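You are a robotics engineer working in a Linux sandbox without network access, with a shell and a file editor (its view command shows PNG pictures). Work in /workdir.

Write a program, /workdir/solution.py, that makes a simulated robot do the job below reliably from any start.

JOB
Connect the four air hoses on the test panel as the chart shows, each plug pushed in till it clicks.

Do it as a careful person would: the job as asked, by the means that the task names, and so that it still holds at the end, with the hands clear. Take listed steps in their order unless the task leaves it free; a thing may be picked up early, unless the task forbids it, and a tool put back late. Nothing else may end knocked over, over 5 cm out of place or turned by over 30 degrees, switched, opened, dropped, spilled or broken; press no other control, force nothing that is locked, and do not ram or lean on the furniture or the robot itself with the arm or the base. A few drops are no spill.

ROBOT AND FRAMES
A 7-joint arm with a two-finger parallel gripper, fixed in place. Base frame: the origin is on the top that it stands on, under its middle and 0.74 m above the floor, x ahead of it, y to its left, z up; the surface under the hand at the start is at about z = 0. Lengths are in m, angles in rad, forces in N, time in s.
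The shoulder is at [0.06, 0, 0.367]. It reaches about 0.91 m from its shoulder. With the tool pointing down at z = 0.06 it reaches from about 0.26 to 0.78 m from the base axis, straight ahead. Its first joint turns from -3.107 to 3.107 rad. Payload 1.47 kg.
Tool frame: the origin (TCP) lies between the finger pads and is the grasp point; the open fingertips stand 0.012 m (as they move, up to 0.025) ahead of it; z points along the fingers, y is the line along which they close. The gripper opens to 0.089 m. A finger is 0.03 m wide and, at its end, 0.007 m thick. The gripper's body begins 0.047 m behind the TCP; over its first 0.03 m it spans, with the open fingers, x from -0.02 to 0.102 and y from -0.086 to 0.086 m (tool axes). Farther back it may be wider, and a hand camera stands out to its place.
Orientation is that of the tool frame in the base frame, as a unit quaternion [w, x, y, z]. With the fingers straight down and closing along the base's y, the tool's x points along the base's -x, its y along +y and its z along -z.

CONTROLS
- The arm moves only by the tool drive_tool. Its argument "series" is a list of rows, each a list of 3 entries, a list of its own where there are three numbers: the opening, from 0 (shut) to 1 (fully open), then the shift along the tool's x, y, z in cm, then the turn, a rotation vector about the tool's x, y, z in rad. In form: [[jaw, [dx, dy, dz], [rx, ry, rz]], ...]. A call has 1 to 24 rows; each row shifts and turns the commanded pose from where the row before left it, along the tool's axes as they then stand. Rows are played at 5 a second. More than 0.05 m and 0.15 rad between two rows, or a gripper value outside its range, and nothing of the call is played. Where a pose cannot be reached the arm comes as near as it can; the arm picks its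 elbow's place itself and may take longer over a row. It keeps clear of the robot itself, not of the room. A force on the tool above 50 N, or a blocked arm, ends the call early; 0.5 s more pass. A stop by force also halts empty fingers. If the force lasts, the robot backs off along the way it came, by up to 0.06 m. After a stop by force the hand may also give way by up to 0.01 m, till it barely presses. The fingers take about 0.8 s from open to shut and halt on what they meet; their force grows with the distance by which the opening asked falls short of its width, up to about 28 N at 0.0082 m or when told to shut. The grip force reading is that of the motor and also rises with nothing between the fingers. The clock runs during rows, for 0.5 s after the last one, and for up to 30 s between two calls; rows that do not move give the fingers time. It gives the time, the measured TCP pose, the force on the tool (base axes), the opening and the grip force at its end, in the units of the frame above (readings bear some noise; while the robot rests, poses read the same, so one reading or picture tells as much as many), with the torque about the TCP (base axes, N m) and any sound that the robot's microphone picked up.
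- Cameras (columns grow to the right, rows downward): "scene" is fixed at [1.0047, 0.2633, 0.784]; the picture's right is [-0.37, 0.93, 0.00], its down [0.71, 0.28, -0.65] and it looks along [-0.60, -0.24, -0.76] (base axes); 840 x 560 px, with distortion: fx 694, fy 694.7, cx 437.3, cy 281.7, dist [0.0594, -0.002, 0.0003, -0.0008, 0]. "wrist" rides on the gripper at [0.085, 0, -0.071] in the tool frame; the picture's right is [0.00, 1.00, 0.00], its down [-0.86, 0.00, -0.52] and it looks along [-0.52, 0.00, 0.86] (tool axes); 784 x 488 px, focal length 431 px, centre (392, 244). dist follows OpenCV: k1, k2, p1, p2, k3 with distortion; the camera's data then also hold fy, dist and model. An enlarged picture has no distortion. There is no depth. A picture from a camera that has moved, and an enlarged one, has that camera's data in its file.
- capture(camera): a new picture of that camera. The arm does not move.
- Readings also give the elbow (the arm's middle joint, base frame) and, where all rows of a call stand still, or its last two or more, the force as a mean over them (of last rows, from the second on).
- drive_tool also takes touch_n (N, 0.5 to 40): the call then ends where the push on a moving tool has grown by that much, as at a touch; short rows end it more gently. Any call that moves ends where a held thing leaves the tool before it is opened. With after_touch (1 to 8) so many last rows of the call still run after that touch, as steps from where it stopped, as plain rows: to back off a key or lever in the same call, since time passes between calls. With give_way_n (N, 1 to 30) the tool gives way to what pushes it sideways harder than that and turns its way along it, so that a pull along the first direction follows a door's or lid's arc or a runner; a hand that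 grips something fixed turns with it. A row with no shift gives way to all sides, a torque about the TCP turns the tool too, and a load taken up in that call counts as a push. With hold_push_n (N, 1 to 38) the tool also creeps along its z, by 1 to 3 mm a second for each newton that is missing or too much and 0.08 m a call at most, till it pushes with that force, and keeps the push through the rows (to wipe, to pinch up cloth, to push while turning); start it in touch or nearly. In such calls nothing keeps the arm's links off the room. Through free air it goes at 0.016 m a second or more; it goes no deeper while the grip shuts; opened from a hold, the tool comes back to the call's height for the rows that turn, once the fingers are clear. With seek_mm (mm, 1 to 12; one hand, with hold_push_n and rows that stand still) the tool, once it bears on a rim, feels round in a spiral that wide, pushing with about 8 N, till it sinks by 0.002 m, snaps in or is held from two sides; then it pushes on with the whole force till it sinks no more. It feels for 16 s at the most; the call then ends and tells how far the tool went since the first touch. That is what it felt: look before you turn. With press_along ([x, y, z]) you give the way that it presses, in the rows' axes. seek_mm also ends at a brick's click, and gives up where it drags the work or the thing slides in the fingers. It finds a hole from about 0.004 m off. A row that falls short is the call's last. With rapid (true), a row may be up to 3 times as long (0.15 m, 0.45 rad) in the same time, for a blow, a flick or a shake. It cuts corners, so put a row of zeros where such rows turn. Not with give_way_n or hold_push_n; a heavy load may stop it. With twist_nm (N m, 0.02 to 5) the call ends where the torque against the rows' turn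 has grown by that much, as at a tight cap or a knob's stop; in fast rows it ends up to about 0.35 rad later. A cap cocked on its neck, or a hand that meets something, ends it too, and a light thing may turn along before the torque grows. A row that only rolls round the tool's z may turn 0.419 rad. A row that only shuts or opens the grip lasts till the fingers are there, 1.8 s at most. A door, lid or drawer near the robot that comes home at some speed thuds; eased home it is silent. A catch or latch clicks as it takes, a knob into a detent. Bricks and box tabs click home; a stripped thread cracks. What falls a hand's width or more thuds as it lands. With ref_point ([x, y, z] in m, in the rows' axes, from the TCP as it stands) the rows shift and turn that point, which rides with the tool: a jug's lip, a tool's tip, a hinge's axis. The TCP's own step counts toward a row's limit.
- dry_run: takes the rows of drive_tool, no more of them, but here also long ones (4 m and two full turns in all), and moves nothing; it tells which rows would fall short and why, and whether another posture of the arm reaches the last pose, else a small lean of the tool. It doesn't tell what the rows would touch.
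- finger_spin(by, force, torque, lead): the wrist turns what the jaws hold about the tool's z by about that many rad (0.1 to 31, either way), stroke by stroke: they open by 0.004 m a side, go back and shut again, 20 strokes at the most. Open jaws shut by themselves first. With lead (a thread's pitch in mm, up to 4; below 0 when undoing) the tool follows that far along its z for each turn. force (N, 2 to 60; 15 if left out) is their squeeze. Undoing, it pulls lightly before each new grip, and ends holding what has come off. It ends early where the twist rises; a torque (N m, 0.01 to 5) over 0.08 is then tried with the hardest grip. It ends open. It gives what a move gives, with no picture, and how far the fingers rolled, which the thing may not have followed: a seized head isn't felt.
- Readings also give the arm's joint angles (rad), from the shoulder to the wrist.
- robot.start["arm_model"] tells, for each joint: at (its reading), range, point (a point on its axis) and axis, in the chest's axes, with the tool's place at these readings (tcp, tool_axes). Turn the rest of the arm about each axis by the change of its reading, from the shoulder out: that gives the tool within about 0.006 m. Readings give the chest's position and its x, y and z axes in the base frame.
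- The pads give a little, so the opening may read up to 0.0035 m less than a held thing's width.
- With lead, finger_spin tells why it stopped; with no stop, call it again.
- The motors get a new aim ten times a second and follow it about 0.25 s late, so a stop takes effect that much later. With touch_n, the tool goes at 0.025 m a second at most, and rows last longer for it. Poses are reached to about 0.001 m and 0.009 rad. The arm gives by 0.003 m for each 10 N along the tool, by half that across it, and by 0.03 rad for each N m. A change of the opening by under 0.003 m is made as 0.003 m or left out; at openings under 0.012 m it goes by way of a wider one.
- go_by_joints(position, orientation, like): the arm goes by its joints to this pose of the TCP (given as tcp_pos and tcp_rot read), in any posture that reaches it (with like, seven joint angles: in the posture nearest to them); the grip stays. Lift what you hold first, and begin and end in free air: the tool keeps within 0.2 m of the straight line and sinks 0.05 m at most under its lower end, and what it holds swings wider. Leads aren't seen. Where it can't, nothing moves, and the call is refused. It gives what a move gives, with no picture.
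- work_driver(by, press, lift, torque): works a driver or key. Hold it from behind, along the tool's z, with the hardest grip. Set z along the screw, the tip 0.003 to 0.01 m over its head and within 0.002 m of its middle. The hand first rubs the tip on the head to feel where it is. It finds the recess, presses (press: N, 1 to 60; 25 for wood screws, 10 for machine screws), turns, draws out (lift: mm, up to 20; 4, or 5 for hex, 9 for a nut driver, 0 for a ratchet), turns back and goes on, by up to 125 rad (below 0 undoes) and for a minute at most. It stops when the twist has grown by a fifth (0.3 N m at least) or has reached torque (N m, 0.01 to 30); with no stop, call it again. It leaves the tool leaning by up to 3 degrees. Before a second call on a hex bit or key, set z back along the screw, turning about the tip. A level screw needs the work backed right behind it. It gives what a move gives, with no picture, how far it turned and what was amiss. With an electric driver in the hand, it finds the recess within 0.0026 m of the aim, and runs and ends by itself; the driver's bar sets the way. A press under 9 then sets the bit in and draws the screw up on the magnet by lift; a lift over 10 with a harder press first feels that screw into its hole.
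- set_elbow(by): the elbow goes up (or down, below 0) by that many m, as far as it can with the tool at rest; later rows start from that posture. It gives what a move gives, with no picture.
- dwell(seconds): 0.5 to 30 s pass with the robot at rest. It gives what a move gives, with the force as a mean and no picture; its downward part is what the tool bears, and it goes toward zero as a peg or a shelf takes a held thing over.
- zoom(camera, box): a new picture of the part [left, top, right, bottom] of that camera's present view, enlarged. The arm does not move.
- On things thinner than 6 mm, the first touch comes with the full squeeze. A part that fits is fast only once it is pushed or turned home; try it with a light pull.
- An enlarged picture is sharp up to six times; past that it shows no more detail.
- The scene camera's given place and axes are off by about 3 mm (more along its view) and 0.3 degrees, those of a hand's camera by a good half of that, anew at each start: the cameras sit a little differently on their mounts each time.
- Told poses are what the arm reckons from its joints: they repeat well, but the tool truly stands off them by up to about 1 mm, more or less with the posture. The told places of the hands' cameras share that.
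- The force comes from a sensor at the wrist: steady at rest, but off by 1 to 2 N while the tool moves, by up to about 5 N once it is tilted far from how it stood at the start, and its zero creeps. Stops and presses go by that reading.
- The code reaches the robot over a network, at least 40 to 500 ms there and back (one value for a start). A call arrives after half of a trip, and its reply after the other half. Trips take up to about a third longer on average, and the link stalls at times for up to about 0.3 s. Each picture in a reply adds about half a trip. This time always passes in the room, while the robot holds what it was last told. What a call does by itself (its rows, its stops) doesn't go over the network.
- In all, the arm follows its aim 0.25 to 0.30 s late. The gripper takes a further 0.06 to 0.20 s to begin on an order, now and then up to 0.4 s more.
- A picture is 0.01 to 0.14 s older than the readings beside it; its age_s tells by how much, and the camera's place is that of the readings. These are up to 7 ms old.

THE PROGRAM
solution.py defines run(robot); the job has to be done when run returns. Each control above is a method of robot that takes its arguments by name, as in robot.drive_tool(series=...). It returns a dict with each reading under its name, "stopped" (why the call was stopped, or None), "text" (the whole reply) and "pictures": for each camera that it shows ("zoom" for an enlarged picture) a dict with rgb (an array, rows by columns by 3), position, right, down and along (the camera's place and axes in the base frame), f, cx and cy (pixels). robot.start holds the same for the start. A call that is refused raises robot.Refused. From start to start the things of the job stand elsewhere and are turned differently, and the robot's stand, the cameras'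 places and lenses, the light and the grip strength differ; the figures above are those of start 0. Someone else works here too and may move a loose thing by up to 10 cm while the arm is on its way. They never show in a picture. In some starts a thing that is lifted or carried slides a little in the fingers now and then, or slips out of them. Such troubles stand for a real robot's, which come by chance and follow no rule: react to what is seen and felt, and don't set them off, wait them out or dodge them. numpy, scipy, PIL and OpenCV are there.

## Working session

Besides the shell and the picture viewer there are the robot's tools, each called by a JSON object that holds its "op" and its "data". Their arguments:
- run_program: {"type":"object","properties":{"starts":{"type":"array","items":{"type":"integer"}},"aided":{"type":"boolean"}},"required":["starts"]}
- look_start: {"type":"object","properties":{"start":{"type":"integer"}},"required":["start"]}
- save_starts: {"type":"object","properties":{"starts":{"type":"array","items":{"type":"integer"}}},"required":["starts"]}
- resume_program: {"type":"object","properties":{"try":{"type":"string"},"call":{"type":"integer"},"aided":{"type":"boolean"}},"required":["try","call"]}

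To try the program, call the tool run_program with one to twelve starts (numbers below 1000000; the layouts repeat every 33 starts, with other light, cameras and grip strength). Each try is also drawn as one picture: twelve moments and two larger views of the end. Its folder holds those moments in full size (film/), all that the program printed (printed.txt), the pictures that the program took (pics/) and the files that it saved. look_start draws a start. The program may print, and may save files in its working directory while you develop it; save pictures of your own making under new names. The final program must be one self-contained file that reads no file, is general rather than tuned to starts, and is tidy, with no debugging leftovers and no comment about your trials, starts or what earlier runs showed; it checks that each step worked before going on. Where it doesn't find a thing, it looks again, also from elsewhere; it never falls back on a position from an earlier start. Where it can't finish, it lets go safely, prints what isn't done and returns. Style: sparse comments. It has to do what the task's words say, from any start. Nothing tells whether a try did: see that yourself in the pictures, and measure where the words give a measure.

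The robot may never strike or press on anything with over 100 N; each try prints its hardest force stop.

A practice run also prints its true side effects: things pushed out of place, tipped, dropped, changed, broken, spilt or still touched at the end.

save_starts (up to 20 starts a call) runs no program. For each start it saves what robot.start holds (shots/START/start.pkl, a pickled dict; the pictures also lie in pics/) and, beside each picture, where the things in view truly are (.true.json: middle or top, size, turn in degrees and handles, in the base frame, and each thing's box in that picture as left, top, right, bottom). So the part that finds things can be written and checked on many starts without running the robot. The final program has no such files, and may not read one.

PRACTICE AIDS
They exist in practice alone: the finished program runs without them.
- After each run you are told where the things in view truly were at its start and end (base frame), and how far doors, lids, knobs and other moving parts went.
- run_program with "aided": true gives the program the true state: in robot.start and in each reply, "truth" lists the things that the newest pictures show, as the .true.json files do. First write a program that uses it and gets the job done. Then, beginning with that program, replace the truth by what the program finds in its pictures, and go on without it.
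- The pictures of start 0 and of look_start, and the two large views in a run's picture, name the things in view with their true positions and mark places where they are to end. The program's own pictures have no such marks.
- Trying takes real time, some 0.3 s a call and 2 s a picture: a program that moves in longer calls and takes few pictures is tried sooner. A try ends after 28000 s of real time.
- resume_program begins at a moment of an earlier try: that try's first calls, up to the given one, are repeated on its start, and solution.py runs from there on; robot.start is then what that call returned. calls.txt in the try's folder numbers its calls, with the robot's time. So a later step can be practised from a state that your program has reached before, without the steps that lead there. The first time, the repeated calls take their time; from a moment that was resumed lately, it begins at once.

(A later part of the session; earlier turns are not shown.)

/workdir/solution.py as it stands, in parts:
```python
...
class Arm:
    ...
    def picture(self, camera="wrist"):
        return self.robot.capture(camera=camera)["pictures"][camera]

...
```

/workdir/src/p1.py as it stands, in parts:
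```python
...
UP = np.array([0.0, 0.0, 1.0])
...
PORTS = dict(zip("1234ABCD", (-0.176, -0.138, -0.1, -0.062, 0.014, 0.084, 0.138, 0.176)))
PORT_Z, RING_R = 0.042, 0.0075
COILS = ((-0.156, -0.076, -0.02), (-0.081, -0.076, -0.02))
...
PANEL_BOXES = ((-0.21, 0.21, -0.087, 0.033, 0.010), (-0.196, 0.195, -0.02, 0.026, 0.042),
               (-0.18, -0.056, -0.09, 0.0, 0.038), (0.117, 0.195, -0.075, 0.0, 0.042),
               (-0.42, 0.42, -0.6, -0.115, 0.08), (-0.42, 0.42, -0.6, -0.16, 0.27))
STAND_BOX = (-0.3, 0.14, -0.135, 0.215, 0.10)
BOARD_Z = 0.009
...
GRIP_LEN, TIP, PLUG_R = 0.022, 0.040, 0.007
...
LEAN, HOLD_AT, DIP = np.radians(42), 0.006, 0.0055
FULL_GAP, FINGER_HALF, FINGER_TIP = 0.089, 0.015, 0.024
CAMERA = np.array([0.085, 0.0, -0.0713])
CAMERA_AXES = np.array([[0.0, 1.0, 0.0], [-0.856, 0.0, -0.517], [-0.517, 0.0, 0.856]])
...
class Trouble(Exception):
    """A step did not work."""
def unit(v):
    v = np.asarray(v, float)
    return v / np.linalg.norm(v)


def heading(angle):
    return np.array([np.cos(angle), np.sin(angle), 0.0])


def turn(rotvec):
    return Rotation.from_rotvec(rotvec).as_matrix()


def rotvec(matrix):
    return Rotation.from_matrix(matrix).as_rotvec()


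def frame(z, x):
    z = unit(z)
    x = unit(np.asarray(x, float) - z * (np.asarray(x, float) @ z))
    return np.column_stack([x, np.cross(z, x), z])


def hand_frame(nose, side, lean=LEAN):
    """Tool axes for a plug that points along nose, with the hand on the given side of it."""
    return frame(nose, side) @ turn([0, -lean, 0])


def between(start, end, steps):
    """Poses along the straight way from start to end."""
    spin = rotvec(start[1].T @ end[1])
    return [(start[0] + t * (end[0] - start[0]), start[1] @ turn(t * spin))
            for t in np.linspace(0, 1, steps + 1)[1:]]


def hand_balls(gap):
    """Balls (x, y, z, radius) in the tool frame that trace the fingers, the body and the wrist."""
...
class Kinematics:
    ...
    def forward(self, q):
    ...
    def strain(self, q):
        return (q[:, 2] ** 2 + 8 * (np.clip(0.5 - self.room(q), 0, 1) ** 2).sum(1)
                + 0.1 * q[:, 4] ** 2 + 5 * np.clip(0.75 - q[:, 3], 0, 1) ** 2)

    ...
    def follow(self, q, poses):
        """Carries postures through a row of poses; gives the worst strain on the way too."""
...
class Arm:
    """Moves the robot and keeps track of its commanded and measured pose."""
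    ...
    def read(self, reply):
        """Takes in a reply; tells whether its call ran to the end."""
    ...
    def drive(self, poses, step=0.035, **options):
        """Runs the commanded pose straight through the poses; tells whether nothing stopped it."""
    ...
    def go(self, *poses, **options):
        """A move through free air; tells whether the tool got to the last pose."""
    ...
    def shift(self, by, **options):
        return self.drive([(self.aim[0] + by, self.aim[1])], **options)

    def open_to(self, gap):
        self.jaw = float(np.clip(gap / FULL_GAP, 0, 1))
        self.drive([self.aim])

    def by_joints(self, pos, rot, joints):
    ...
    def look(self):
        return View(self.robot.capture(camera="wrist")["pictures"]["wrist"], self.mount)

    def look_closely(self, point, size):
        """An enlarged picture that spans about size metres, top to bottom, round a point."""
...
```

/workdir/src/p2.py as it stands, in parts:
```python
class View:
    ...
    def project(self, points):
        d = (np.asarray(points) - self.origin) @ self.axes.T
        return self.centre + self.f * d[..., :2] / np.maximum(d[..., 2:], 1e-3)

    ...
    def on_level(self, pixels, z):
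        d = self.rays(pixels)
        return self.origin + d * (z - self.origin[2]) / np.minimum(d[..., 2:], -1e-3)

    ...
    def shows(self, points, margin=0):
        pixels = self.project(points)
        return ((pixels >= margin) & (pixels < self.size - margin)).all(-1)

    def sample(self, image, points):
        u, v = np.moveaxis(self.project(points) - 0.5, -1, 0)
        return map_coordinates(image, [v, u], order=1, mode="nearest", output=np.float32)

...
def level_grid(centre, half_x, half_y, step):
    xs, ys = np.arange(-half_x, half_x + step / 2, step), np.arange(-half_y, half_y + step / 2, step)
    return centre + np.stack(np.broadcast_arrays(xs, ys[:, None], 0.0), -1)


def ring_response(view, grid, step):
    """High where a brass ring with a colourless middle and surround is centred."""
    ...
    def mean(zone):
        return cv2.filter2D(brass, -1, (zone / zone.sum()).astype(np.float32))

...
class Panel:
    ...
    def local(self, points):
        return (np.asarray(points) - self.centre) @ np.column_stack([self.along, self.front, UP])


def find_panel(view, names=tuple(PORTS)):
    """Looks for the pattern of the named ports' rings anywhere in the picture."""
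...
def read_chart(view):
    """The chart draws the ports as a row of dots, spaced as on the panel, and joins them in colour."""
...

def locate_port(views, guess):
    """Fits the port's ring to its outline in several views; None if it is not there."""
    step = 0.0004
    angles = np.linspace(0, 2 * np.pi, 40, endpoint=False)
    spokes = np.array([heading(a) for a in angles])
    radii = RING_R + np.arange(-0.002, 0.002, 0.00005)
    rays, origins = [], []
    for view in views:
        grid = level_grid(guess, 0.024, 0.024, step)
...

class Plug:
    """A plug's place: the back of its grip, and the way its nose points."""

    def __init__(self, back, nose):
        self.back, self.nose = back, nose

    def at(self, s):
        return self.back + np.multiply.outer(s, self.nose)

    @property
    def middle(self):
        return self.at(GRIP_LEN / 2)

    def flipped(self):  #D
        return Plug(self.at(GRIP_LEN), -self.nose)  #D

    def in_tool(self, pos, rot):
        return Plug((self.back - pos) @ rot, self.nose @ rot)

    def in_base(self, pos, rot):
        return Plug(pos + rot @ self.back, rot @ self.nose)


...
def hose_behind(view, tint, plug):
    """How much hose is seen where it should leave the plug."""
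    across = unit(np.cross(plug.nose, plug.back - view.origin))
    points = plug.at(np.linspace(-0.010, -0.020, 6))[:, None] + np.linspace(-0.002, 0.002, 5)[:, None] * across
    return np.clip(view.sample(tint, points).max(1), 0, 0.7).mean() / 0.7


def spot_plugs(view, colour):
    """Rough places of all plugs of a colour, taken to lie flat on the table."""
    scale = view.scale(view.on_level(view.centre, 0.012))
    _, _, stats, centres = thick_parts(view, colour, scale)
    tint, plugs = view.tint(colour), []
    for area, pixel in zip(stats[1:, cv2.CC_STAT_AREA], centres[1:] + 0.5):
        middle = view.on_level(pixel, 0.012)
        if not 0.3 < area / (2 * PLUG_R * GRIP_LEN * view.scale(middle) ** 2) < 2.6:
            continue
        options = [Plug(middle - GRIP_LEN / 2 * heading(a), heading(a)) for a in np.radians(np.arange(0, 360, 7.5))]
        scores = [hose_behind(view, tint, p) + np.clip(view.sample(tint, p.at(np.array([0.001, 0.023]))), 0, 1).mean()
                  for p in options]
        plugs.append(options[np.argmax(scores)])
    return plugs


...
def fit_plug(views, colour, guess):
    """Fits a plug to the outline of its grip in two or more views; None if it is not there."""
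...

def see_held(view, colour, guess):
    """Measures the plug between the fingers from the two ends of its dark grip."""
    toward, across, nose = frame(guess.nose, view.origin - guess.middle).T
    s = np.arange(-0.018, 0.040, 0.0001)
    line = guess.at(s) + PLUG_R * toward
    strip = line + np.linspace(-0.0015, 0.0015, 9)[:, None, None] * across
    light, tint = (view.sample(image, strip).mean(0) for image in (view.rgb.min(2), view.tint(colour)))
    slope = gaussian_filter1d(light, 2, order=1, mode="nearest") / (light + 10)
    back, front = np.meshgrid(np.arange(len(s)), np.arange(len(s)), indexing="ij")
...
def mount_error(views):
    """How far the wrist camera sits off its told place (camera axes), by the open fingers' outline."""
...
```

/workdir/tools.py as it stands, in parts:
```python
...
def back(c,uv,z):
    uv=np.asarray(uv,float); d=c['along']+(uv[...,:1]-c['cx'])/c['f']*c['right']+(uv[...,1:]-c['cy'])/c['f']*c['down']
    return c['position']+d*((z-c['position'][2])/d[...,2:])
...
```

```bash
cd /workdir && sed -i 's/PORT_Z, RING_R = 0.042, 0.0075/PORT_Z, RING_R = 0.042, 0.00775/' src/p1.py && python - <<'EOF'
s=open('/workdir/src/p2.py').read()
old=s[s.index('def locate_port'):s.index('class Plug')]
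new='''def locate_port(view, guess):
    """Fits the port's ring to its outline, whose size gives the distance; None if it is not seen."""
    step = 0.0004
    grid = level_grid(guess, 0.026, 0.026, step)
    response = ring_response(view, grid, step) * (np.linalg.norm(grid - guess, axis=2) < 0.014)
    if response.max() < 0.08:
        return None
    centre = grid.reshape(-1, 3)[response.argmax()]
    spokes = np.array([heading(a) for a in np.linspace(0, 2 * np.pi, 60, endpoint=False)])
    radii = RING_R + np.arange(-0.002, 0.002, 0.00004)
    points = centre + spokes[:, None] * radii[:, None]
    brass = view.sample(view.rgb[..., 0] - view.rgb[..., 2], points) / view.sample(view.light, points).mean()
    fall = -gaussian_filter1d(brass, 5, axis=1, order=1, mode="nearest")
    seen = (fall.max(1) > 0.008) & (fall.argmax(1) % (len(radii) - 1) > 0)
    rays = points[np.arange(len(spokes)), fall.argmax(1)][seen] - view.origin

    def miss(middle):
        rim = view.origin + rays * (middle[2] - view.origin[2]) / rays[:, 2:]
        return np.append(np.linalg.norm(rim - middle, axis=1) - RING_R, 0.02 * (middle[2] - guess[2]))

    for loss, width in (("soft_l1", 3e-4), ("cauchy", 1e-4)):
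        centre = least_squares(miss, centre, loss=loss, f_scale=width, x_scale=1e-3).x
    print('        ring', (np.abs(miss(centre)) < 2e-4).sum(), round(response.max(), 2), end=' ')  #D
    return centre if (np.abs(miss(centre)) < 2e-4).sum() >= 36 and abs(centre[2] - PORT_Z) < 0.006 else None


'''
open('/workdir/src/p2.py','w').write(s.replace(old,new))
EOF
cat > src/p3.py <<'EOF'


def box_distance(x, y, z, boxes):
    x0, x1, y0, y1, top = np.array(boxes).T
    x, y, z = x[..., None], y[..., None], z[..., None]
    outside = np.stack([np.maximum(x0 - x, x - x1), np.maximum(y0 - y, y - y1), z - top])
    return (np.linalg.norm(np.maximum(outside, 0), axis=0) + np.minimum(outside.max(0), 0)).min(-1)


def camera_pose(target, direction, distance, down):
    """The tool pose that puts the target in the middle of the wrist picture."""
    axes = frame(direction, down)
    rot = np.column_stack([-axes[:, 1], axes[:, 0], axes[:, 2]]) @ CAMERA_AXES
    rot = Rotation.from_matrix(rot).as_matrix()
    return target - distance * axes[:, 2] - rot @ CAMERA, rot


class Grasp:
    """One way to take a plug: the hand's lean and side, and where along the plug it closes."""

    def __init__(self, plug, side, lean, at, dip, gap):
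        self.side, self.lean, self.at, self.gap = side, lean, at, gap
        self.rot = hand_frame(plug.nose, side, lean)
        corner = np.array([-FINGER_HALF * np.clip(3 * np.cos(lean), -1, 1), 0, FINGER_TIP])
        self.pos = plug.at(at) - dip * side - self.rot @ corner
        self.held = plug.in_tool(self.pos, self.rot)
        self.way_in = [(self.pos + offset, self.rot) for offset in (0.11 * UP, 0.02 * (side + UP / 4), 0 * UP)]
        self.lifted = (self.pos + 0.10 * UP - 0.025 * plug.nose * (1, 1, 0), self.rot)

    def pinches(self, balls):
        """How deep the given balls reach into the space that the fingers sweep."""
        if not len(balls):
            return 0.0
        x, y, z = ((balls[:, :3] - self.pos) @ self.rot).T
        out = np.stack([np.abs(x) - FINGER_HALF, np.abs(y) - self.gap / 2 - np.where(z < 0.005, 0.014, 0.008),
                        z - FINGER_TIP])
        distance = np.linalg.norm(np.maximum(out, 0), axis=0) + np.minimum(out.max(0), 0)
        return max(0.0, (balls[:, 3] - distance).max())


class Job:
    def __init__(self, robot):
        self.arm = Arm(robot)
        self.kin = self.arm.kin
        self.panel = None
        self.chart = {}
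        self.seated = set()
        self.overview = None
        self.offsets = []

    # Getting about

    def clearance(self, poses, gap, floor=0.0):
        """The least room between the hand and the fixed things, over a row of poses."""
        balls = hand_balls(gap)
        points = np.array([pos + balls[:, :3] @ rot.T for pos, rot in poses])
        room = np.minimum(box_distance(*points.transpose(2, 0, 1), [STAND_BOX]), points[..., 2] - floor)
        if self.panel:
            plugs = [(PORTS[n] - PLUG_R, PORTS[n] + PLUG_R, -PLUG_R, PLUG_R, PORT_Z + TIP) for n in self.seated]
            along, front, _ = self.panel.local(points).transpose(2, 0, 1)
            room = np.minimum(room, box_distance(along, front, points[..., 2], [*PANEL_BOXES, *plugs]))
        return (room - balls[:, 3]).min()

    def swing_is_clear(self, start, end):
        pos, rot, joints, _ = self.kin.forward(np.linspace(start, end, 14)[1:-1])
        if self.panel:
            arm = np.concatenate([joints[:, 3], (joints[:, 3] + joints[:, 4]) / 2, joints[:, 4]])
            along, front, _ = self.panel.local(arm).T
            if box_distance(along, front, arm[:, 2], PANEL_BOXES).min() < 0.07:
                return False
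        return self.clearance(list(zip(pos, rot)), FULL_GAP) > 0.04

    def travel(self, pos, rot, joints=None):
        """Takes the empty hand to a pose high over the table."""
        arm = self.arm
        if joints is None:
            options = self.kin.postures(pos, rot)
            if not len(options):
                return False
            joints = options[np.argmin(self.kin.strain(options) + 0.03 * ((options - arm.joints) ** 2).sum(1))]
        if not self.swing_is_clear(arm.joints, joints):
            print('      swing not clear')  #D
            halfway = (arm.joints + joints) / 2
            halfway[[1, 2, 3]] = 0.1, 0.0, 1.4
            high_pos, high_rot, _, _ = self.kin.forward(halfway[None])
            arm.by_joints(high_pos[0], high_rot[0], halfway)
        return arm.by_joints(pos, rot, joints)

    def look_from(self, pos, rot):
        """A wide picture from this pose or, if it is out of reach, from nearer the robot."""
        for share in (1, 0.92, 0.84, 0.75):
            if self.travel(pos * (share, share, 1), rot):
                break
        if self.arm.jaw < 1:
            self.arm.open_to(FULL_GAP)
        return self.arm.look()

    def rise(self, height=0.2):
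        arm = self.arm
        if arm.pos[2] < height:
            arm.go((np.append(arm.pos[:2] * 0.97, height), arm.aim[1]))

    # Finding things

    def search_panel(self):
        self.rise(0.38)
        views = []
        for x, y in ((0.52, 0.09), (0.52, 0.25), (0.52, -0.06), (0.35, 0.1), (0.68, 0.1), (0.45, -0.25), (0.45, 0.4)):
            self.arm.robot.tag = 'panel'  #D
            views.append(self.look_from(np.array([x, y, 0.38]), frame(-UP, (0, 1, 0))))
            self.arm.mount = self.arm.mount + mount_error(views) * (len(views) == 1)
            self.panel = find_panel(views[-1])
            if self.panel:
                break
        else:
            raise Trouble("the panel was not found")
        panel = self.panel
        views.append(self.look_from(*camera_pose(panel.centre, -UP - 0.5 * panel.front, 0.33, -panel.front)))
        self.arm.mount = mount_error(views)
        self.panel = find_panel(self.arm.look()) or panel
        print('mount', np.round(1e3 * self.arm.mount, 1), 'panel', self.panel.centre, self.panel.along)  #D

    def search_chart(self):
        panel = self.panel
        for along, distance in ((0, 0.44), (0.12, 0.36), (-0.12, 0.36), (0, 0.55), (0.25, 0.45), (-0.25, 0.45)):
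            self.arm.robot.tag = 'chart'  #D
            target = panel.centre + along * panel.along - 0.24 * panel.front + 0.15 * UP
            view = self.look_from(*camera_pose(target, -panel.front - 0.55 * UP, distance, UP))
            self.chart = read_chart(view) or read_chart(self.arm.look_closely(target - 0.03 * UP, 0.36))
            if self.chart:
                print('chart', self.chart)  #D
                return
        raise Trouble("the chart could not be read")

    def overviews(self):
        panel = self.panel
        for along, front in ((0, 0.24), (-0.2, 0.22), (0.17, 0.24), (0, 0.38), (0, 0.06), (-0.3, 0.08), (0.25, 0.06)):
            pos = panel.centre + along * panel.along + front * panel.front + 0.39 * UP
            self.overview = self.look_from(pos, frame(-UP, panel.front))
            yield self.overview

    def loose_plugs(self, view, colour):
        """The plugs of a colour in a picture, without those in the panel and what only looks like one."""
        panel = self.panel
        axes = np.array([panel.along, panel.front, UP])
        taken = [(panel.port(n) + 0.02 * UP, 0.014) for n in self.seated if self.chart[n] == colour]
        taken += [(panel.centre + coil @ axes, 0.017) for coil in np.array(COILS) if colour == "blue"]
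        return [p for p in spot_plugs(view, colour)
                if panel.local(p.middle)[1] > -0.125 and 0.1 < p.middle[0] and np.linalg.norm(p.middle) < 1.0
                and all(np.linalg.norm(np.cross(unit(p.middle - view.origin), spot - view.origin)) > radius
                        for spot, radius in taken)]

    def search_plugs(self, colour, ruled_out):
        wanted = sum(c == colour and n not in self.seated for n, c in self.chart.items())
        plugs = []
        for number, view in enumerate(self.overviews()):
            tint = view.tint(colour)
            for plug in sorted(self.loose_plugs(view, colour), key=lambda p: -hose_behind(view, tint, p)):
                if all(np.linalg.norm(plug.middle - other.middle) > 0.02 for other in plugs + ruled_out):
                    plugs.append(plug)
            if len(plugs) >= wanted or plugs and number >= 2:
                return plugs[:wanted]
        raise Trouble(f"no loose {colour} plug was found")

    def inspect(self, rough, colour, port):
        """Two close looks from above; gives the plug's exact place and the things round it."""
        arm = self.arm
        grasp = Grasp(rough, UP, LEAN, HOLD_AT, DIP, FULL_GAP)
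        above, rot = grasp.way_in[0]
        plan = self.plan_carry(grasp, port)
        if plan is None:
            rot = frame(-UP, -rough.middle)
            above = rough.middle + 0.14 * UP
        aside = 0.06 * rot[:, 1] * (1 if rot[:, 1] @ self.panel.front > 0 else -1)
        while self.clearance([(above, rot), (above + aside, rot)], FULL_GAP) < 0.015 and above[2] < 0.3:
            above = above + 0.02 * UP
        high = (above + aside + 0.08 * UP, rot)
        joints = None if plan is None else self.kin.follow(plan[1][None], between(grasp.lifted, high, 3))[0][0]
        if not self.travel(*high, joints):
            return None, None
        views = []
        self.arm.robot.tag = 'look ' + colour + port  #D
        for pos in (above + aside, above):
            arm.go((pos, rot), (pos, rot))
            views.append(arm.look_closely(rough.middle, 0.11))
        plug = fit_plug(views, colour, rough)
        if plug is None:
            return None, None
        if abs(plug.nose[2]) < 0.08:
            nose = unit(plug.nose * (1, 1, 0))
            plug = Plug(plug.middle - GRIP_LEN / 2 * nose, nose)
        return plug, clutter(views[-1], plug)

    # Taking a plug

    def standing(self, held, side):
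        """Tool axes that stand a held plug upright, the hand on the given side of the port."""
        return hand_frame(-UP, side, np.arctan2(held.nose[0], held.nose[2]))

    def plan_carry(self, grasp, port):
        """Chooses the hand's side at the port and a posture for the pick that leads there."""
        best = None
        tip = grasp.held.at(TIP)
        for angle in np.radians((0, 12, 24, 36, -12)):
            side = turn(angle * UP) @ self.panel.front
            rot = self.standing(grasp.held, side)
            seat = self.panel.port(port) - rot @ tip
            at_port = self.kin.postures(seat, rot)[:10]
            if not len(at_port):
                continue
            near = (seat + 0.055 * UP + 0.05 * side, rot)
            joints, way = self.kin.follow(at_port, [near] + between(near, grasp.lifted, 12))
            _, down = self.kin.follow(joints, between(grasp.lifted, grasp.way_in[-1], 2))
            cost = np.maximum(way, down) + self.kin.strain(at_port) + 5 * angle ** 2
            if best is None or cost.min() < best[2]:
                best = (side, joints[cost.argmin()], cost.min())
            if best[2] < 0.6:
                break
        return best if best and best[2] < 30 else None

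    def grasps(self, plug, balls):
        """Ways to take the plug, the best first; each with whether it serves to plug it in."""
        flat = abs(plug.nose[2]) < 0.2
        floor = np.clip(min(plug.back[2], plug.at(TIP - 0.008)[2]) - PLUG_R, -0.004, BOARD_Z) - 0.002
        top = frame(plug.nose, UP + 0.01 * self.panel.front)[:, 0]
        rolls = np.radians((0,) if flat and plug.middle[2] < 0.022 else range(-180, 180, 15))
        direct = product((42, 36, 48), (HOLD_AT, HOLD_AT - 0.003), (DIP,))
        other = [*product((42, 65, 90, 115, 138), (0.004, 0.011, 0.018, 0.026), (DIP,)),
                 *product((90,), (-0.008, 0.004, 0.011, 0.018, 0.034), (0.0025,)), (90, -0.027, DIP)]
        ways = [(True, *w) for w in direct] + [(False, *w) for w in other]
        options = []
        for (serves, lean, at, dip), roll, gap in product(ways, rolls, (0.027, 0.02)):
            grasp = Grasp(plug, turn(roll * plug.nose) @ top, np.radians(lean), at, dip, gap)
            if grasp.rot[2, 2] > -0.45:
                continue
            room = self.clearance(between(*grasp.way_in[:2], 3) + between(*grasp.way_in[1:], 2), gap, floor)
            if room < 0:
                continue
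            liking = abs(lean - 42) / 20 + 100 * abs(at - HOLD_AT) if serves else 3 + 40 * abs(at - 0.011)
            cost = liking + 0.5 * abs(roll) + 40 * (0.027 - gap) + 2000 * grasp.pinches(balls)
            options.append((cost + 300 * max(0, 0.003 - room), serves, grasp))
        print('      options', [(round(c, 1), s, round(np.degrees(g.lean)), g.at, g.gap) for c, s, g in sorted(options, key=lambda o: o[0])[:3]], len(balls))  #D
        return [(grasp, serves) for _, serves, grasp in sorted(options, key=lambda option: option[0])]

    def take(self, grasp, joints):
        """Lowers the fingers round the plug till they touch and shuts them; tells if they hold something."""
        arm = self.arm
        above, near, _ = grasp.way_in
        if np.abs(joints - arm.joints).max() > 0.9:
            self.rise(0.22)
            high = (above[0] + 0.08 * UP, grasp.rot)
            if not self.travel(*high, self.kin.follow(joints[None], between(grasp.lifted, high, 3))[0][0]):
                return False
        arm.jaw = grasp.gap / FULL_GAP
        if not arm.go(above, near):
            return False
        touched = not arm.drive([(grasp.pos - 0.003 * grasp.side, grasp.rot)], touch_n=3)
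        short = (arm.pos - grasp.pos) @ grasp.side
        print('      touch', touched, round(1e3 * short, 1), np.round(1e3 * (arm.pos - grasp.pos) @ grasp.rot[:, 1], 1), end=' ')  #D
        if short > 0.003:
            return False
        arm.drive([(grasp.pos + (short + 0.001 if touched else 0) * grasp.side, grasp.rot)])
        arm.open_to(0)
        print('gap', arm.gap)  #D
        return 0.0015 < arm.gap < 0.018

    def see_in_hand(self, colour, held):
        arm = self.arm
        if not 0.011 < arm.gap < 0.018:
            return None
        guess = held.in_base(arm.pos, arm.rot)
        view = arm.look_closely(guess.middle, 0.05)
        plug = see_held(view, colour, guess)
        arm.robot.report_held(colour, plug, held)  #D
        return plug and plug.in_tool(arm.pos, arm.rot)

    def let_go(self, way=UP):
        arm = self.arm
        arm.open_to(max(0.024, arm.gap + 0.008))
        arm.go((arm.aim[0] + 0.05 * way, arm.aim[1]))
        self.rise()

    def free_spot(self, colour, plug):
        """A bare place in front of the panel where the hose lets the plug lie."""
        panel, view = self.panel, self.overview
        along, front = np.meshgrid(np.arange(-0.36, 0.37, 0.015), np.arange(0.09, 0.225, 0.015))
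        spots = (panel.centre + along[..., None] * panel.along + front[..., None] * panel.front).reshape(-1, 3)
        spots[:, 2] = 0.012
        round_it = spots[:, None] + level_grid(np.zeros(3), 0.033, 0.033, 0.003).reshape(-1, 3)
        busy = sum(np.ptp(view.sample(image, round_it), axis=1) for image in (view.rg, view.bg))
        reach = np.linalg.norm(spots, axis=1)
        cost = (np.minimum(busy, 1) + 2 * np.linalg.norm(spots - plug.middle, axis=1)
                + 10 * (np.clip(reach - 0.76, 0, 1) + np.clip(0.34 - reach, 0, 1)) + ~view.shows(spots))
        anchors = [panel.port(n) for n in self.seated if self.chart[n] == colour]
        if not anchors:
            return spots[cost.argmin()], unit((plug.nose + 0.01 * panel.along) * (1, 1, 0))
        spot = spots[np.argmin(cost + 8 * np.abs(np.linalg.norm(spots - anchors[0], axis=1) - 0.31))]
        return spot, unit((spot - anchors[0]) * (1, 1, 0))

    def put_down(self, colour, held):
        """Lays what the hand holds flat on a free spot, to be taken afresh."""
        arm = self.arm
        plug = held.in_base(arm.pos, arm.rot)
        spot, nose = self.free_spot(colour, plug)
        start = (np.append(arm.pos[:2], max(arm.pos[2], 0.13)), arm.aim[1])
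        best = None
        for swing in np.radians((0, 30, -30, 60, -60, 100, -100)):
            rot = hand_frame(turn(swing * UP) @ nose, UP, np.arctan2(held.nose[0], held.nose[2]))
            low = (spot - rot @ held.middle + 0.025 * UP, rot)
            high = (low[0] + 0.08 * UP, rot)
            cost = self.kin.follow(arm.joints[None], [start] + between(start, high, 10) + [low])[1][0] + swing ** 2
            cost += np.linalg.norm(rotvec(arm.rot.T @ rot)) + 100 * (self.clearance([low, high], 0.024) < 0.01)
            if best is None or cost < best[0]:
                best = (cost, high, low)
        print('      put down', spot, nose, round(best[0], 1))  #D
        if arm.go(start, *best[1:]):
            if not arm.shift(-0.04 * UP, touch_n=3):
                arm.shift(0.001 * UP)
        self.let_go()

    def pick(self, port, rough, tried):
        """Takes the plug up for its port; or moves it to where that can be done and gives None."""
        arm, colour = self.arm, self.chart[port]
        plug, balls = self.inspect(rough, colour, port)
        if plug is None:
            raise LookupError
        arm.robot.report_plug(colour, plug)  #D
        for grasp, serves in self.grasps(plug, balls)[:40]:
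            if any(np.linalg.norm(grasp.pos - old.pos) < 0.006 and abs(grasp.lean - old.lean) < 0.2
                   and grasp.gap >= old.gap for old in tried):
                continue
            plan = self.plan_carry(grasp, port) if serves else None
            postures = [plan[1]] if plan else [] if serves else self.kin.postures(*grasp.lifted)
            if len(postures):
                break
        else:
            tried.clear()
            raise Trouble(f"the {colour} plug lies out of reach")
        tried.append(grasp)
        if not self.take(grasp, postures[0]):
            self.let_go(grasp.side)
            raise Trouble(f"the {colour} plug was missed")
        if not serves:
            arm.go((arm.aim[0] + 0.02 * grasp.side, grasp.rot))
            self.put_down(colour, grasp.held)
            return None
        arm.robot.tag = 'held ' + colour + port  #D
        held = self.see_in_hand(colour, grasp.held)
        if held is None or np.linalg.norm(held.back - grasp.held.back) > 0.0045:
            self.let_go(grasp.side)
            raise Trouble(f"the {colour} plug was not taken properly")
        tried.clear()
        return grasp, held, plan[0]

    # Plugging in

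    def press(self, limit, zero):
        """Pushes down in short steps, giving way sideways, till the force is reached or it clicks."""
        arm = self.arm
        for _ in range(16):
            load = arm.force - zero
            if "snap" in arm.heard or load[2] > limit:
                break
            if not arm.shift(0.00025 * load * (1, 1, 0) - min(0.004, 0.0005 * (limit + 2 - load[2])) * UP):
                break
            if arm.gap < 0.011:
                raise Trouble("the plug slipped out at the port")

    def ease(self, zero):
        arm = self.arm
        for _ in range(6):
            load = arm.force - zero
            if np.linalg.norm(load) < 3:
                break
            arm.shift(load * (0.00025, 0.00025, 0.0004))

    def find_hole(self, held, target, rot, side):
        """Sets the nose on the port, and round it if need be, till it sinks in under a light push."""
        arm = self.arm
        seat = target - rot @ held.at(TIP)
        across = np.cross(UP, side)
        for a, b in ((0, 0), (1, 0), (-1, 0), (0, 1), (0, -1), (2, 0), (-2, 0), (1, 1), (-1, -1), (1, -1), (-1, 1)):
            goal = seat + 0.0027 * (a * side + b * across) + 0.004 * UP
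            arm.drive([(goal, rot)])
            if np.linalg.norm((goal - arm.pos)[:2]) > 0.0006:
                arm.shift((goal - arm.pos) * (1, 1, 0))
            zero = arm.force
            arm.shift(-0.014 * UP, touch_n=3)
            d0 = seat[2] - arm.pos[2]  #D
            self.press(10, zero)
            print('      try', a, b, 'touch %.1f depth %.1f' % (1e3 * d0, 1e3 * (seat[2] - arm.pos[2])), np.round(arm.force - zero, 1), np.round(zero, 1))  #D
            if "snap" in arm.heard or seat[2] - arm.pos[2] > 0.0021:
                return zero
            self.ease(zero)
            arm.drive([(np.append(arm.pos[:2], goal[2]), rot)])
        return None

    def push_home(self, port, zero):
        """Pushes the plug that stands in the port till it clicks, with a new grip higher up if need be."""
        arm = self.arm
        for regrip in (0, 0.004, 0.003):
            if regrip:
                print('      regrip')  #D
                arm.open_to(0.021)
                arm.shift(regrip * UP)
                arm.open_to(0)
                if arm.gap < 0.011:
                    return False
            self.press(33, zero)
            print('      pressed', np.round(arm.force - zero, 1), repr(arm.heard))  #D
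            self.ease(zero)
            if "snap" in arm.heard:
                return "pop" not in arm.heard.split("snap")[-1]
        return False

    def withdraw(self, side):
        arm = self.arm
        arm.open_to(0.023)
        pos, rot = arm.aim
        inward = -0.02 * unit(pos * (1, 1, 0))
        arm.go((pos + 0.03 * side + 0.03 * UP, rot), (pos + 0.09 * side + 0.07 * UP + inward, rot),
               (pos + 0.13 * side + 0.15 * UP + 2 * inward, rot))

    def plug_in(self, port, grasp, held, side):
        arm, colour = self.arm, self.chart[port]
        rot, target = self.standing(held, side), self.panel.port(port)

        def over(height):
            return target + height * UP - rot @ held.at(TIP)

        near = (over(0.055) + 0.05 * side, rot)
        lifted = grasp.lifted
        while self.clearance(between(lifted, near, 10)[:-1], arm.gap) < 0.025 and lifted[0][2] < 0.2:
            lifted = (lifted[0] + 0.02 * UP, lifted[1])
        arm.robot.tag = 'carry ' + colour + port  #D
        arrived = arm.go((arm.aim[0] + 0.02 * grasp.side, grasp.rot), lifted, near, (over(0.045), rot))
        found = None
        for height in (0.045, 0.014):
            arm.robot.tag = 'port ' + colour + port  #D
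            arrived = arrived and arm.gap > 0.011 and arm.go((over(height), rot))
            if arrived:
                seen = locate_port(arm.look_closely(target, 0.035), target)
                found = target = seen if seen is not None else target
                print(None if seen is None else np.round(1e3 * (self.panel.local(seen) - (PORTS[port], 0, 0)), 1))  #D
        now = self.see_in_hand(colour, held) if arrived else None
        if now is None or found is None:
            self.give_back(colour, held)
            raise Trouble(f"the {colour} plug did not get to port {port}")
        turned = np.column_stack([side, np.cross(UP, side), UP])
        bias = np.sum(self.offsets, 0) / (len(self.offsets) + 1) * np.array([1, 1, 0])
        arm.heard = arm.heard.replace("snap", "")
        zero = self.find_hole(now, target + turned @ bias, rot, side)
        if zero is None or not self.push_home(port, zero):
            arm.go((arm.pos + 0.04 * UP, rot))
            self.give_back(colour, now)
            raise Trouble(f"the {colour} plug did not click into port {port}")
        self.offsets.append(np.clip((arm.pos + rot @ now.at(TIP) - target) @ turned, -0.003, 0.003))
        print('   SEATED', colour, port, 'offset', np.round(1e3 * (arm.pos + rot @ now.at(TIP) - target) @ turned, 1), 'az', round(np.degrees(np.arccos(min(1, side @ self.panel.front)))), 't', arm.robot.last['time_s'])  #D
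        self.seated.add(port)
        self.withdraw(side)

    def give_back(self, colour, held):
        if self.arm.gap > 0.0015:
            self.put_down(colour, held)
        else:
            self.let_go()

    # The whole job

    def partner(self, port):
        return next(n for n, c in self.chart.items() if c == self.chart[port] and n != port)

    def order(self):
        """Short hoses first; the long ones sag in front of the ports, so they are closed last."""
        pairs = sorted({tuple(sorted((n, self.partner(n)), key=lambda p: abs(PORTS[p]))) for n in PORTS},
                       key=lambda pair: abs(PORTS[pair[0]] - PORTS[pair[1]]))
        short, long = pairs[:2], pairs[2:]
        return [n for pair in short for n in pair] + [pair[0] for pair in long] + [pair[1] for pair in long], short

    def connect(self, port, either_end):
        """Puts one plug of the port's hose in, with new tries from a fresh look when a step fails."""
        colour, ruled_out, tried = self.chart[port], [], []
        for _ in range(10):
            self.arm.robot.tag = 'over ' + colour + port  #D
            try:
                plugs = self.search_plugs(colour, ruled_out)
            except Trouble:
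                if not ruled_out:
                    return
                ruled_out.clear()
                continue
            ends = sorted((port, self.partner(port)), key=PORTS.get)
            plugs.sort(key=lambda p: self.panel.local(p.middle)[0])
            if either_end and len(plugs) == 2:
                # Begin at the port from which the other plug is drawn along, not pushed away.
                port = ends[np.argmax([np.linalg.norm(self.panel.port(n) - p.middle)
                                       for n, p in zip(ends, plugs[::-1])])]
            rough = plugs[0 if port == ends[0] else -1]
            print('==', colour, port, rough.middle, np.round(self.panel.local(rough.middle), 3), rough.nose, len(plugs))  #D
            try:
                taken = self.pick(port, rough, tried)
                if taken:
                    self.plug_in(port, *taken)
                    return
            except LookupError:
                print('   TROUBLE not at its place')  #D
                ruled_out.append(rough)
            except Trouble as trouble:
                print(f"Trying again: {trouble}.")
            self.rise()

    def check(self):
        """Looks whether each plug still stands in its port."""
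        panel = self.panel
        missing = set(self.seated)
        for along, slope in ((0, 1.0), (0.1, 0.6), (-0.1, 0.6)):
            self.arm.robot.tag = 'check'  #D
            target = panel.centre + along * panel.along
            view = self.look_from(*camera_pose(target, -panel.front - slope * UP, 0.36, UP))
            for n in sorted(missing):
                face = panel.port(n) + PLUG_R * panel.front + np.linspace(0.01, 0.03, 9)[:, None, None] * UP
                face = face + np.linspace(-0.004, 0.004, 5)[:, None] * panel.along
                share = np.mean(view.sample(view.tint(self.chart[n]), face) > 0.35)
                print(n, round(share, 2), end='; ')  #D
                if share > 0.55:
                    missing.discard(n)
            if not missing:
                break
        self.seated -= missing

    def run(self):
        self.search_panel()
        self.search_chart()
        order, short = self.order()
        for _ in range(3):
            for port in order:
                if self.partner(port) not in self.seated and any(port in pair for pair in short):
                    self.connect(port, either_end=port not in self.seated) if port not in self.seated else None
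                if port not in self.seated:
                    self.connect(port, either_end=False)
            self.check()
            if len(self.seated) == len(PORTS):
                break


def run(robot):
    robot = Spy(robot)  #D
    job = Job(robot)
    try:
        job.run()
    except Trouble as trouble:
        print(f"Stopped: {trouble}.")
    finally:  #D
        robot.finish()  #D
    left = [n for n in PORTS if n not in job.seated]
    print("Not connected: port " + ", ".join(left) + "." if left else "All four hoses are connected.")
EOF
python - <<'EOF'
s=open('/workdir/src/p2.py').read()
s=s.replace('''def see_held(''','''def clutter(view, plug):
    """Balls (x, y, z, radius) for the other plugs and the hoses that lie round a plug."""
    level = max(plug.middle[2] - PLUG_R, 0) + 0.002
    grid = level_grid(np.append(plug.middle[:2], level), 0.05, 0.05, 0.001)
    coloured = np.max([view.sample(view.tint(c), grid) for c in COLOURS], 0) > 0.5
    pixels = view.project(grid) / view.scale(plug.middle)
    own = view.project(plug.at(np.linspace(-0.04, GRIP_LEN, 63))) / view.scale(plug.middle)
    width = np.where(np.arange(63) > 38, PLUG_R + 0.002, 0.006)
    foreign = (np.linalg.norm(pixels[:, :, None] - own, axis=3) > width).all(2)
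    balls = [(*point, 0.0015) for point in grid[coloured & foreign & view.shows(grid)]]
    for other in (p for c in COLOURS for p in spot_plugs(view, c, plug.middle[2])):
        if np.linalg.norm(other.middle - plug.middle) > 0.01:
            balls += [(*other.at(s), PLUG_R if 0 < s < 0.03 else 0.003) for s in np.arange(-0.006, TIP, 0.004)]
    return np.array(balls)


def see_held(''')
s=s.replace('''def spot_plugs(view, colour):
    """Rough places of all plugs of a colour, taken to lie flat on the table."""
    scale = view.scale(view.on_level(view.centre, 0.012))''','''def spot_plugs(view, colour, level=0.012):
    """Rough places of all plugs of a colour, taken to lie flat at the given height."""
    scale = view.scale(view.on_level(view.size / 2, level))''').replace("view.on_level(pixel, 0.012)","view.on_level(pixel, level)")
open('/workdir/src/p2.py','w').write(s)
EOF
cat > src/spy.py <<'EOF'


import pickle
np.set_printoptions(precision=3, suppress=True, linewidth=200)
class Spy:
    def __init__(s,r):
        s.r=r; s.start=r.start; s.Refused=r.Refused; s.log=[]; s.tag=''; s.last=r.start; s.truth=r.start.get('truth'); s.n=0
    def __getattr__(s,n):
        f=getattr(s.r,n)
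        def g(**k):
            o=f(**k); s.n+=1
            if 'tcp_pos' in o: s.last=o
            if o.get('pictures'):
                s.truth=o.get('truth')
                for c,p in o['pictures'].items():
                    d={a:b for a,b in p.items() if a!='rgb'}; d['png']=cv2.imencode('.png',p['rgb'][...,::-1])[1]
                    d.update(tag=s.tag,cam=c,truth=o.get('truth'),pos=s.last['tcp_pos'],rot=s.last['tcp_rot'],t=s.last['time_s'],gap=s.last['finger_gap'],n=s.n); s.log.append(d)
            if o['stopped'] and 'as was asked' not in o['stopped']: print('   STOP',s.n,s.tag,n,o['stopped'][:110])
            if 'heard' in o and o['heard']!='snap': print('   HEARD',s.n,o['heard'],s.tag)
            return o
        return g
    def near(s,colour,p):
        T=[t for t in s.truth or [] if t['name']==colour+' hose plug']
        return min(T,key=lambda t:np.linalg.norm(t['centre']-p.at(.02))) if T else None
    def report_plug(s,colour,p):
        t=s.near(colour,p)
        print('      call',s.n,'plug',p.middle,p.nose,'' if t is None else ('err',np.round(1e3*(p.at(.02)-t['centre'])@frame(p.nose,UP+[1e-3,0,0]),1),t['tilt']))
    def report_held(s,colour,p,held):
        w,x,y,z=s.last['tcp_rot']; R=Rotation.from_quat([x,y,z,w]).as_matrix(); pos=np.array(s.last['tcp_pos'])
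        if p is None: print('      held None'); return
        t=s.near(colour,p); F=frame(held.nose,[1,0,0])
        print('      call',s.n,'held moved',np.round(1e3*(p.in_tool(pos,R).back-held.back)@F,1),round(1e3*p.width,1),'' if t is None else ('err',np.round(1e3*(p.at(.02)-t['centre'])@R@F,1),t['tilt']))
    def finish(s):
        pickle.dump(s.log,open('log.pkl','wb'))
EOF
cat > build.py <<'EOF'
import sys,re
src=''.join(open(f'/workdir/src/{n}.py').read() for n in ('p1','p2','p3'))
if 'final' in sys.argv:
    out=[]
    for l in src.split('\n'):
        if l.endswith('#D'): continue
        if '  #R ' in l: l=re.match(' *',l).group()+l.split('  #R ')[1]
        out.append(l)
    src=re.sub(r'\n\n\n+(    def)',r'\n\n\1','\n'.join(out))
else:
    src+=open('/workdir/src/spy.py').read()
    for a in sys.argv[1:]: src+='\n'+open(f'/workdir/src/{a}.py').read()
open('/workdir/solution.py','w').write(src); compile(src,'s','exec'); print(len(src.split('\n')),'lines')
EOF
cat > src/only_chart.py <<'EOF'
def run(robot):
    robot=Spy(robot); job=Job(robot)
    try:
        job.search_panel(); job.search_chart(); print(job.order())
        robot.tag='over'; v=next(job.overviews())
        for c in COLOURS: print(c,[np.round(p.middle[:2],2).tolist() for p in job.loose_plugs(v,c)],end=' ')
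    except Trouble as e: print(e)
    finally: robot.finish()
EOF
python build.py only_chart
```

```text
1179 lines
```

{"op": "run_program", "data": {"starts": [0,2,3,5], "aided": true}}

```text
start 0: the program ran to its end; ended at 14 s after 11 calls; force stops 0; side effects: none; picture: runs/010_start0/film.png
truly, at the start (base frame, m): blue air hose middle [0.469, 0.085, 0.012]; blue hose plug middle [0.697, 0.087, 0.016], turned -89.0 degrees; blue hose plug middle [0.242, 0.082, 0.016], turned -89.0 degrees; red air hose middle [0.47, 0.003, 0.012]; red hose plug middle [0.698, 0.005, 0.016], turned -89.0 degrees; red hose plug middle [0.242, 0.0, 0.016], turned -89.0 degrees; yellow air hose middle [0.469, 0.126, 0.012]; yellow hose plug middle [0.697, 0.128, 0.016], turned -89.0 degrees; yellow hose plug middle [0.241, 0.123, 0.016], turned -89.0 degrees; green air hose middle [0.47, 0.044, 0.012]; green hose plug middle [0.698, 0.046, 0.016], turned -89.0 degrees; green hose plug middle [0.242, 0.041, 0.016], turned -89.0 degrees; hose board middle [0.469, 0.07, 0.005], turned -179.0 degrees; air test panel middle [0.431, -0.127, 0.021], turned -175.0 degrees
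truly, at the end (base frame, m): blue air hose middle [0.469, 0.085, 0.012]; blue hose plug middle [0.697, 0.087, 0.016], turned -89.0 degrees; blue hose plug middle [0.242, 0.082, 0.016], turned -89.0 degrees; red air hose middle [0.47, 0.003, 0.012]; red hose plug middle [0.698, 0.005, 0.016], turned -89.0 degrees; red hose plug middle [0.242, 0.0, 0.016], turned -89.0 degrees; yellow air hose middle [0.469, 0.126, 0.012]; yellow hose plug middle [0.697, 0.128, 0.016], turned -89.0 degrees; yellow hose plug middle [0.241, 0.123, 0.016], turned -89.0 degrees; green air hose middle [0.47, 0.044, 0.012]; green hose plug middle [0.698, 0.046, 0.016], turned -89.0 degrees; green hose plug middle [0.242, 0.041, 0.016], turned -89.0 degrees; hose board middle [0.469, 0.07, 0.005], turned -179.0 degrees
mount [-2.5 -1.2 -1.7] panel [ 0.429 -0.102  0.042] [-0.997 -0.083  0.   ]
chart {'1': 'blue', '2': 'red', '3': 'yellow', '4': 'green', 'A': 'red', 'B': 'blue', 'C': 'green', 'D': 'yellow'}
(['A', '2', '4', 'C', 'B', '3', '1', 'D'], [('A', '2'), ('4', 'C')])
red [[0.25, -0.0], [0.69, 0.0]] green [[0.25, 0.04], [0.69, 0.04]] blue [[0.25, 0.08], [0.69, 0.08], [0.97, -0.1]] yellow [[0.25, 0.12], [0.69, 0.13]]

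start 2: the program ran to its end; ended at 19 s after 11 calls; force stops 0; side effects: none; picture: runs/010_start2/film.png
truly, at the start (base frame, m): blue air hose middle [0.587, 0.147, 0.012]; blue hose plug middle [0.815, 0.143, 0.016], turned -91.0 degrees; blue hose plug middle [0.36, 0.15, 0.016], turned -91.0 degrees; red air hose middle [0.586, 0.065, 0.012]; red hose plug middle [0.814, 0.061, 0.016], turned -91.0 degrees; red hose plug middle [0.358, 0.068, 0.016], turned -91.0 degrees; yellow air hose middle [0.588, 0.188, 0.012]; yellow hose plug middle [0.816, 0.184, 0.016], turned -91.0 degrees; yellow hose plug middle [0.36, 0.191, 0.016], turned -91.0 degrees; green air hose middle [0.587, 0.106, 0.012]; green hose plug middle [0.814, 0.102, 0.016], turned -91.0 degrees; green hose plug middle [0.359, 0.109, 0.016], turned -91.0 degrees; air test panel middle [0.535, -0.077, 0.021], turned 179.0 degrees; hose board middle [0.587, 0.132, 0.005], turned 179.0 degrees; hose chart middle [0.537, -0.307, 0.133], turned 174.0 degrees
truly, at the end (base frame, m): blue air hose middle [0.587, 0.147, 0.012]; blue hose plug middle [0.815, 0.143, 0.016], turned -91.0 degrees; blue hose plug middle [0.36, 0.15, 0.016], turned -91.0 degrees; red air hose middle [0.586, 0.065, 0.012]; red hose plug middle [0.814, 0.061, 0.016], turned -91.0 degrees; red hose plug middle [0.358, 0.068, 0.016], turned -91.0 degrees; yellow air hose middle [0.588, 0.188, 0.012]; yellow hose plug middle [0.816, 0.184, 0.016], turned -91.0 degrees; yellow hose plug middle [0.36, 0.191, 0.016], turned -91.0 degrees; green air hose middle [0.587, 0.106, 0.012]; green hose plug middle [0.814, 0.102, 0.016], turned -91.0 degrees; green hose plug middle [0.359, 0.109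, 0.016], turned -91.0 degrees; hose board middle [0.587, 0.132, 0.005], turned 179.0 degrees
mount [-0.3 -0.1  2.2] panel [ 0.534 -0.05   0.042] [-1.     0.021  0.   ]
chart {'1': 'blue', '2': 'red', '3': 'yellow', '4': 'green', 'A': 'red', 'B': 'blue', 'C': 'green', 'D': 'yellow'}
(['A', '2', '4', 'C', 'B', '3', '1', 'D'], [('A', '2'), ('4', 'C')])
red [[0.81, 0.06], [0.36, 0.07]] green [[0.81, 0.1], [0.36, 0.11]] blue [[0.81, 0.14], [0.36, 0.15], [0.67, 0.15], [0.76, 0.15], [0.4, 0.15]] yellow [[0.36, 0.19], [0.81, 0.19]]

start 3: the program ran to its end; ended at 18 s after 11 calls; force stops 0; side effects: none; picture: runs/010_start3/film.png
truly, at the start (base frame, m): blue air hose middle [0.578, 0.256, 0.012]; blue hose plug middle [0.805, 0.258, 0.016], turned -89.0 degrees; blue hose plug middle [0.35, 0.253, 0.016], turned -89.0 degrees; red air hose middle [0.579, 0.174, 0.012]; red hose plug middle [0.806, 0.176, 0.016], turned -89.0 degrees; red hose plug middle [0.351, 0.171, 0.016], turned -89.0 degrees; yellow air hose middle [0.577, 0.297, 0.012]; yellow hose plug middle [0.805, 0.299, 0.016], turned -89.0 degrees; yellow hose plug middle [0.349, 0.294, 0.016], turned -89.0 degrees; green air hose middle [0.578, 0.214, 0.012]; green hose plug middle [0.806, 0.217, 0.016], turned -89.0 degrees; green hose plug middle [0.35, 0.212, 0.016], turned -89.0 degrees; hose chart middle [0.627, -0.194, 0.133], turned 177.0 degrees; air test panel middle [0.531, 0.032, 0.021], turned -176.0 degrees
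truly, at the end (base frame, m): blue air hose middle [0.578, 0.256, 0.012]; blue hose plug middle [0.805, 0.258, 0.016], turned -89.0 degrees; blue hose plug middle [0.35, 0.253, 0.016], turned -89.0 degrees; red air hose middle [0.579, 0.174, 0.012]; red hose plug middle [0.806, 0.176, 0.016], turned -89.0 degrees; red hose plug middle [0.351, 0.171, 0.016], turned -89.0 degrees; yellow air hose middle [0.577, 0.297, 0.012]; yellow hose plug middle [0.805, 0.299, 0.016], turned -89.0 degrees; yellow hose plug middle [0.349, 0.294, 0.016], turned -89.0 degrees; green air hose middle [0.578, 0.214, 0.012]; green hose plug middle [0.806, 0.217, 0.016], turned -89.0 degrees; green hose plug middle [0.35, 0.212, 0.016], turned -89.0 degrees; hose board middle [0.578, 0.24, 0.005], turned -179.0 degrees
mount [-0.1  1.4 -1.5] panel [0.531 0.059 0.042] [-0.998 -0.065  0.   ]
chart {'1': 'blue', '2': 'red', '3': 'yellow', '4': 'green', 'A': 'red', 'B': 'blue', 'C': 'green', 'D': 'yellow'}
(['A', '2', '4', 'C', 'B', '3', '1', 'D'], [('A', '2'), ('4', 'C')])
red [[0.36, 0.17], [0.8, 0.18]] green [[0.36, 0.21], [0.8, 0.22]] blue [[0.36, 0.25], [0.41, 0.25], [0.51, 0.26], [0.63, 0.26], [0.75, 0.26], [0.8, 0.26]] yellow [[0.36, 0.29], [0.8, 0.3]]

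start 5: the program ran to its end; ended at 15 s after 11 calls; force stops 0; side effects: none; picture: runs/010_start5/film.png
truly, at the start (base frame, m): blue air hose middle [0.581, 0.199, 0.012]; blue hose plug middle [0.809, 0.208, 0.016], turned -88.0 degrees; blue hose plug middle [0.354, 0.189, 0.016], turned -88.0 degrees; red air hose middle [0.585, 0.117, 0.012]; red hose plug middle [0.812, 0.126, 0.016], turned -88.0 degrees; red hose plug middle [0.357, 0.107, 0.016], turned -88.0 degrees; yellow air hose middle [0.579, 0.24, 0.012]; yellow hose plug middle [0.807, 0.249, 0.016], turned -88.0 degrees; yellow hose plug middle [0.352, 0.23, 0.016], turned -88.0 degrees; green air hose middle [0.583, 0.158, 0.012]; green hose plug middle [0.81, 0.167, 0.016], turned -88.0 degrees; green hose plug middle [0.355, 0.148, 0.016], turned -88.0 degrees; hose chart middle [0.626, -0.262, 0.133], turned 178.0 degrees; light switch rocker middle [0.62, -0.486, 0.453], turned to 7.0 degrees (shut -7.0, open 7.0); air test panel middle [0.548, -0.02, 0.021], turned -179.0 degrees
truly, at the end (base frame, m): blue air hose middle [0.581, 0.199, 0.012]; blue hose plug middle [0.809, 0.208, 0.016], turned -88.0 degrees; blue hose plug middle [0.354, 0.189, 0.016], turned -88.0 degrees; red air hose middle [0.585, 0.117, 0.012]; red hose plug middle [0.812, 0.126, 0.016], turned -88.0 degrees; red hose plug middle [0.357, 0.107, 0.016], turned -88.0 degrees; yellow air hose middle [0.579, 0.24, 0.012]; yellow hose plug middle [0.807, 0.249, 0.016], turned -88.0 degrees; yellow hose plug middle [0.352, 0.23, 0.016], turned -88.0 degrees; green air hose middle [0.583, 0.158, 0.012]; green hose plug middle [0.81, 0.167, 0.016], turned -88.0 degrees; green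 hose plug middle [0.355, 0.148, 0.016], turned -88.0 degrees; hose board middle [0.582, 0.183, 0.005], turned -178.0 degrees
truly, parts that move: light switch rocker turns from -7 (shut) to 7 (open) degrees: 7 at the start, 7 to 7 on the way, 7 at the end
mount [ 1.1 -0.3 -1.8] panel [0.548 0.006 0.042] [-1.    -0.022  0.   ]
chart {'1': 'blue', '2': 'red', '3': 'yellow', '4': 'green', 'A': 'red', 'B': 'blue', 'C': 'green', 'D': 'yellow'}
(['A', '2', '4', 'C', 'B', '3', '1', 'D'], [('A', '2'), ('4', 'C')])
red [[0.81, 0.12], [0.36, 0.11]] green [[0.81, 0.17], [0.36, 0.15]] blue [[0.8, 0.21], [0.76, 0.21], [0.36, 0.19]] yellow [[0.8, 0.25], [0.36, 0.23]]
```

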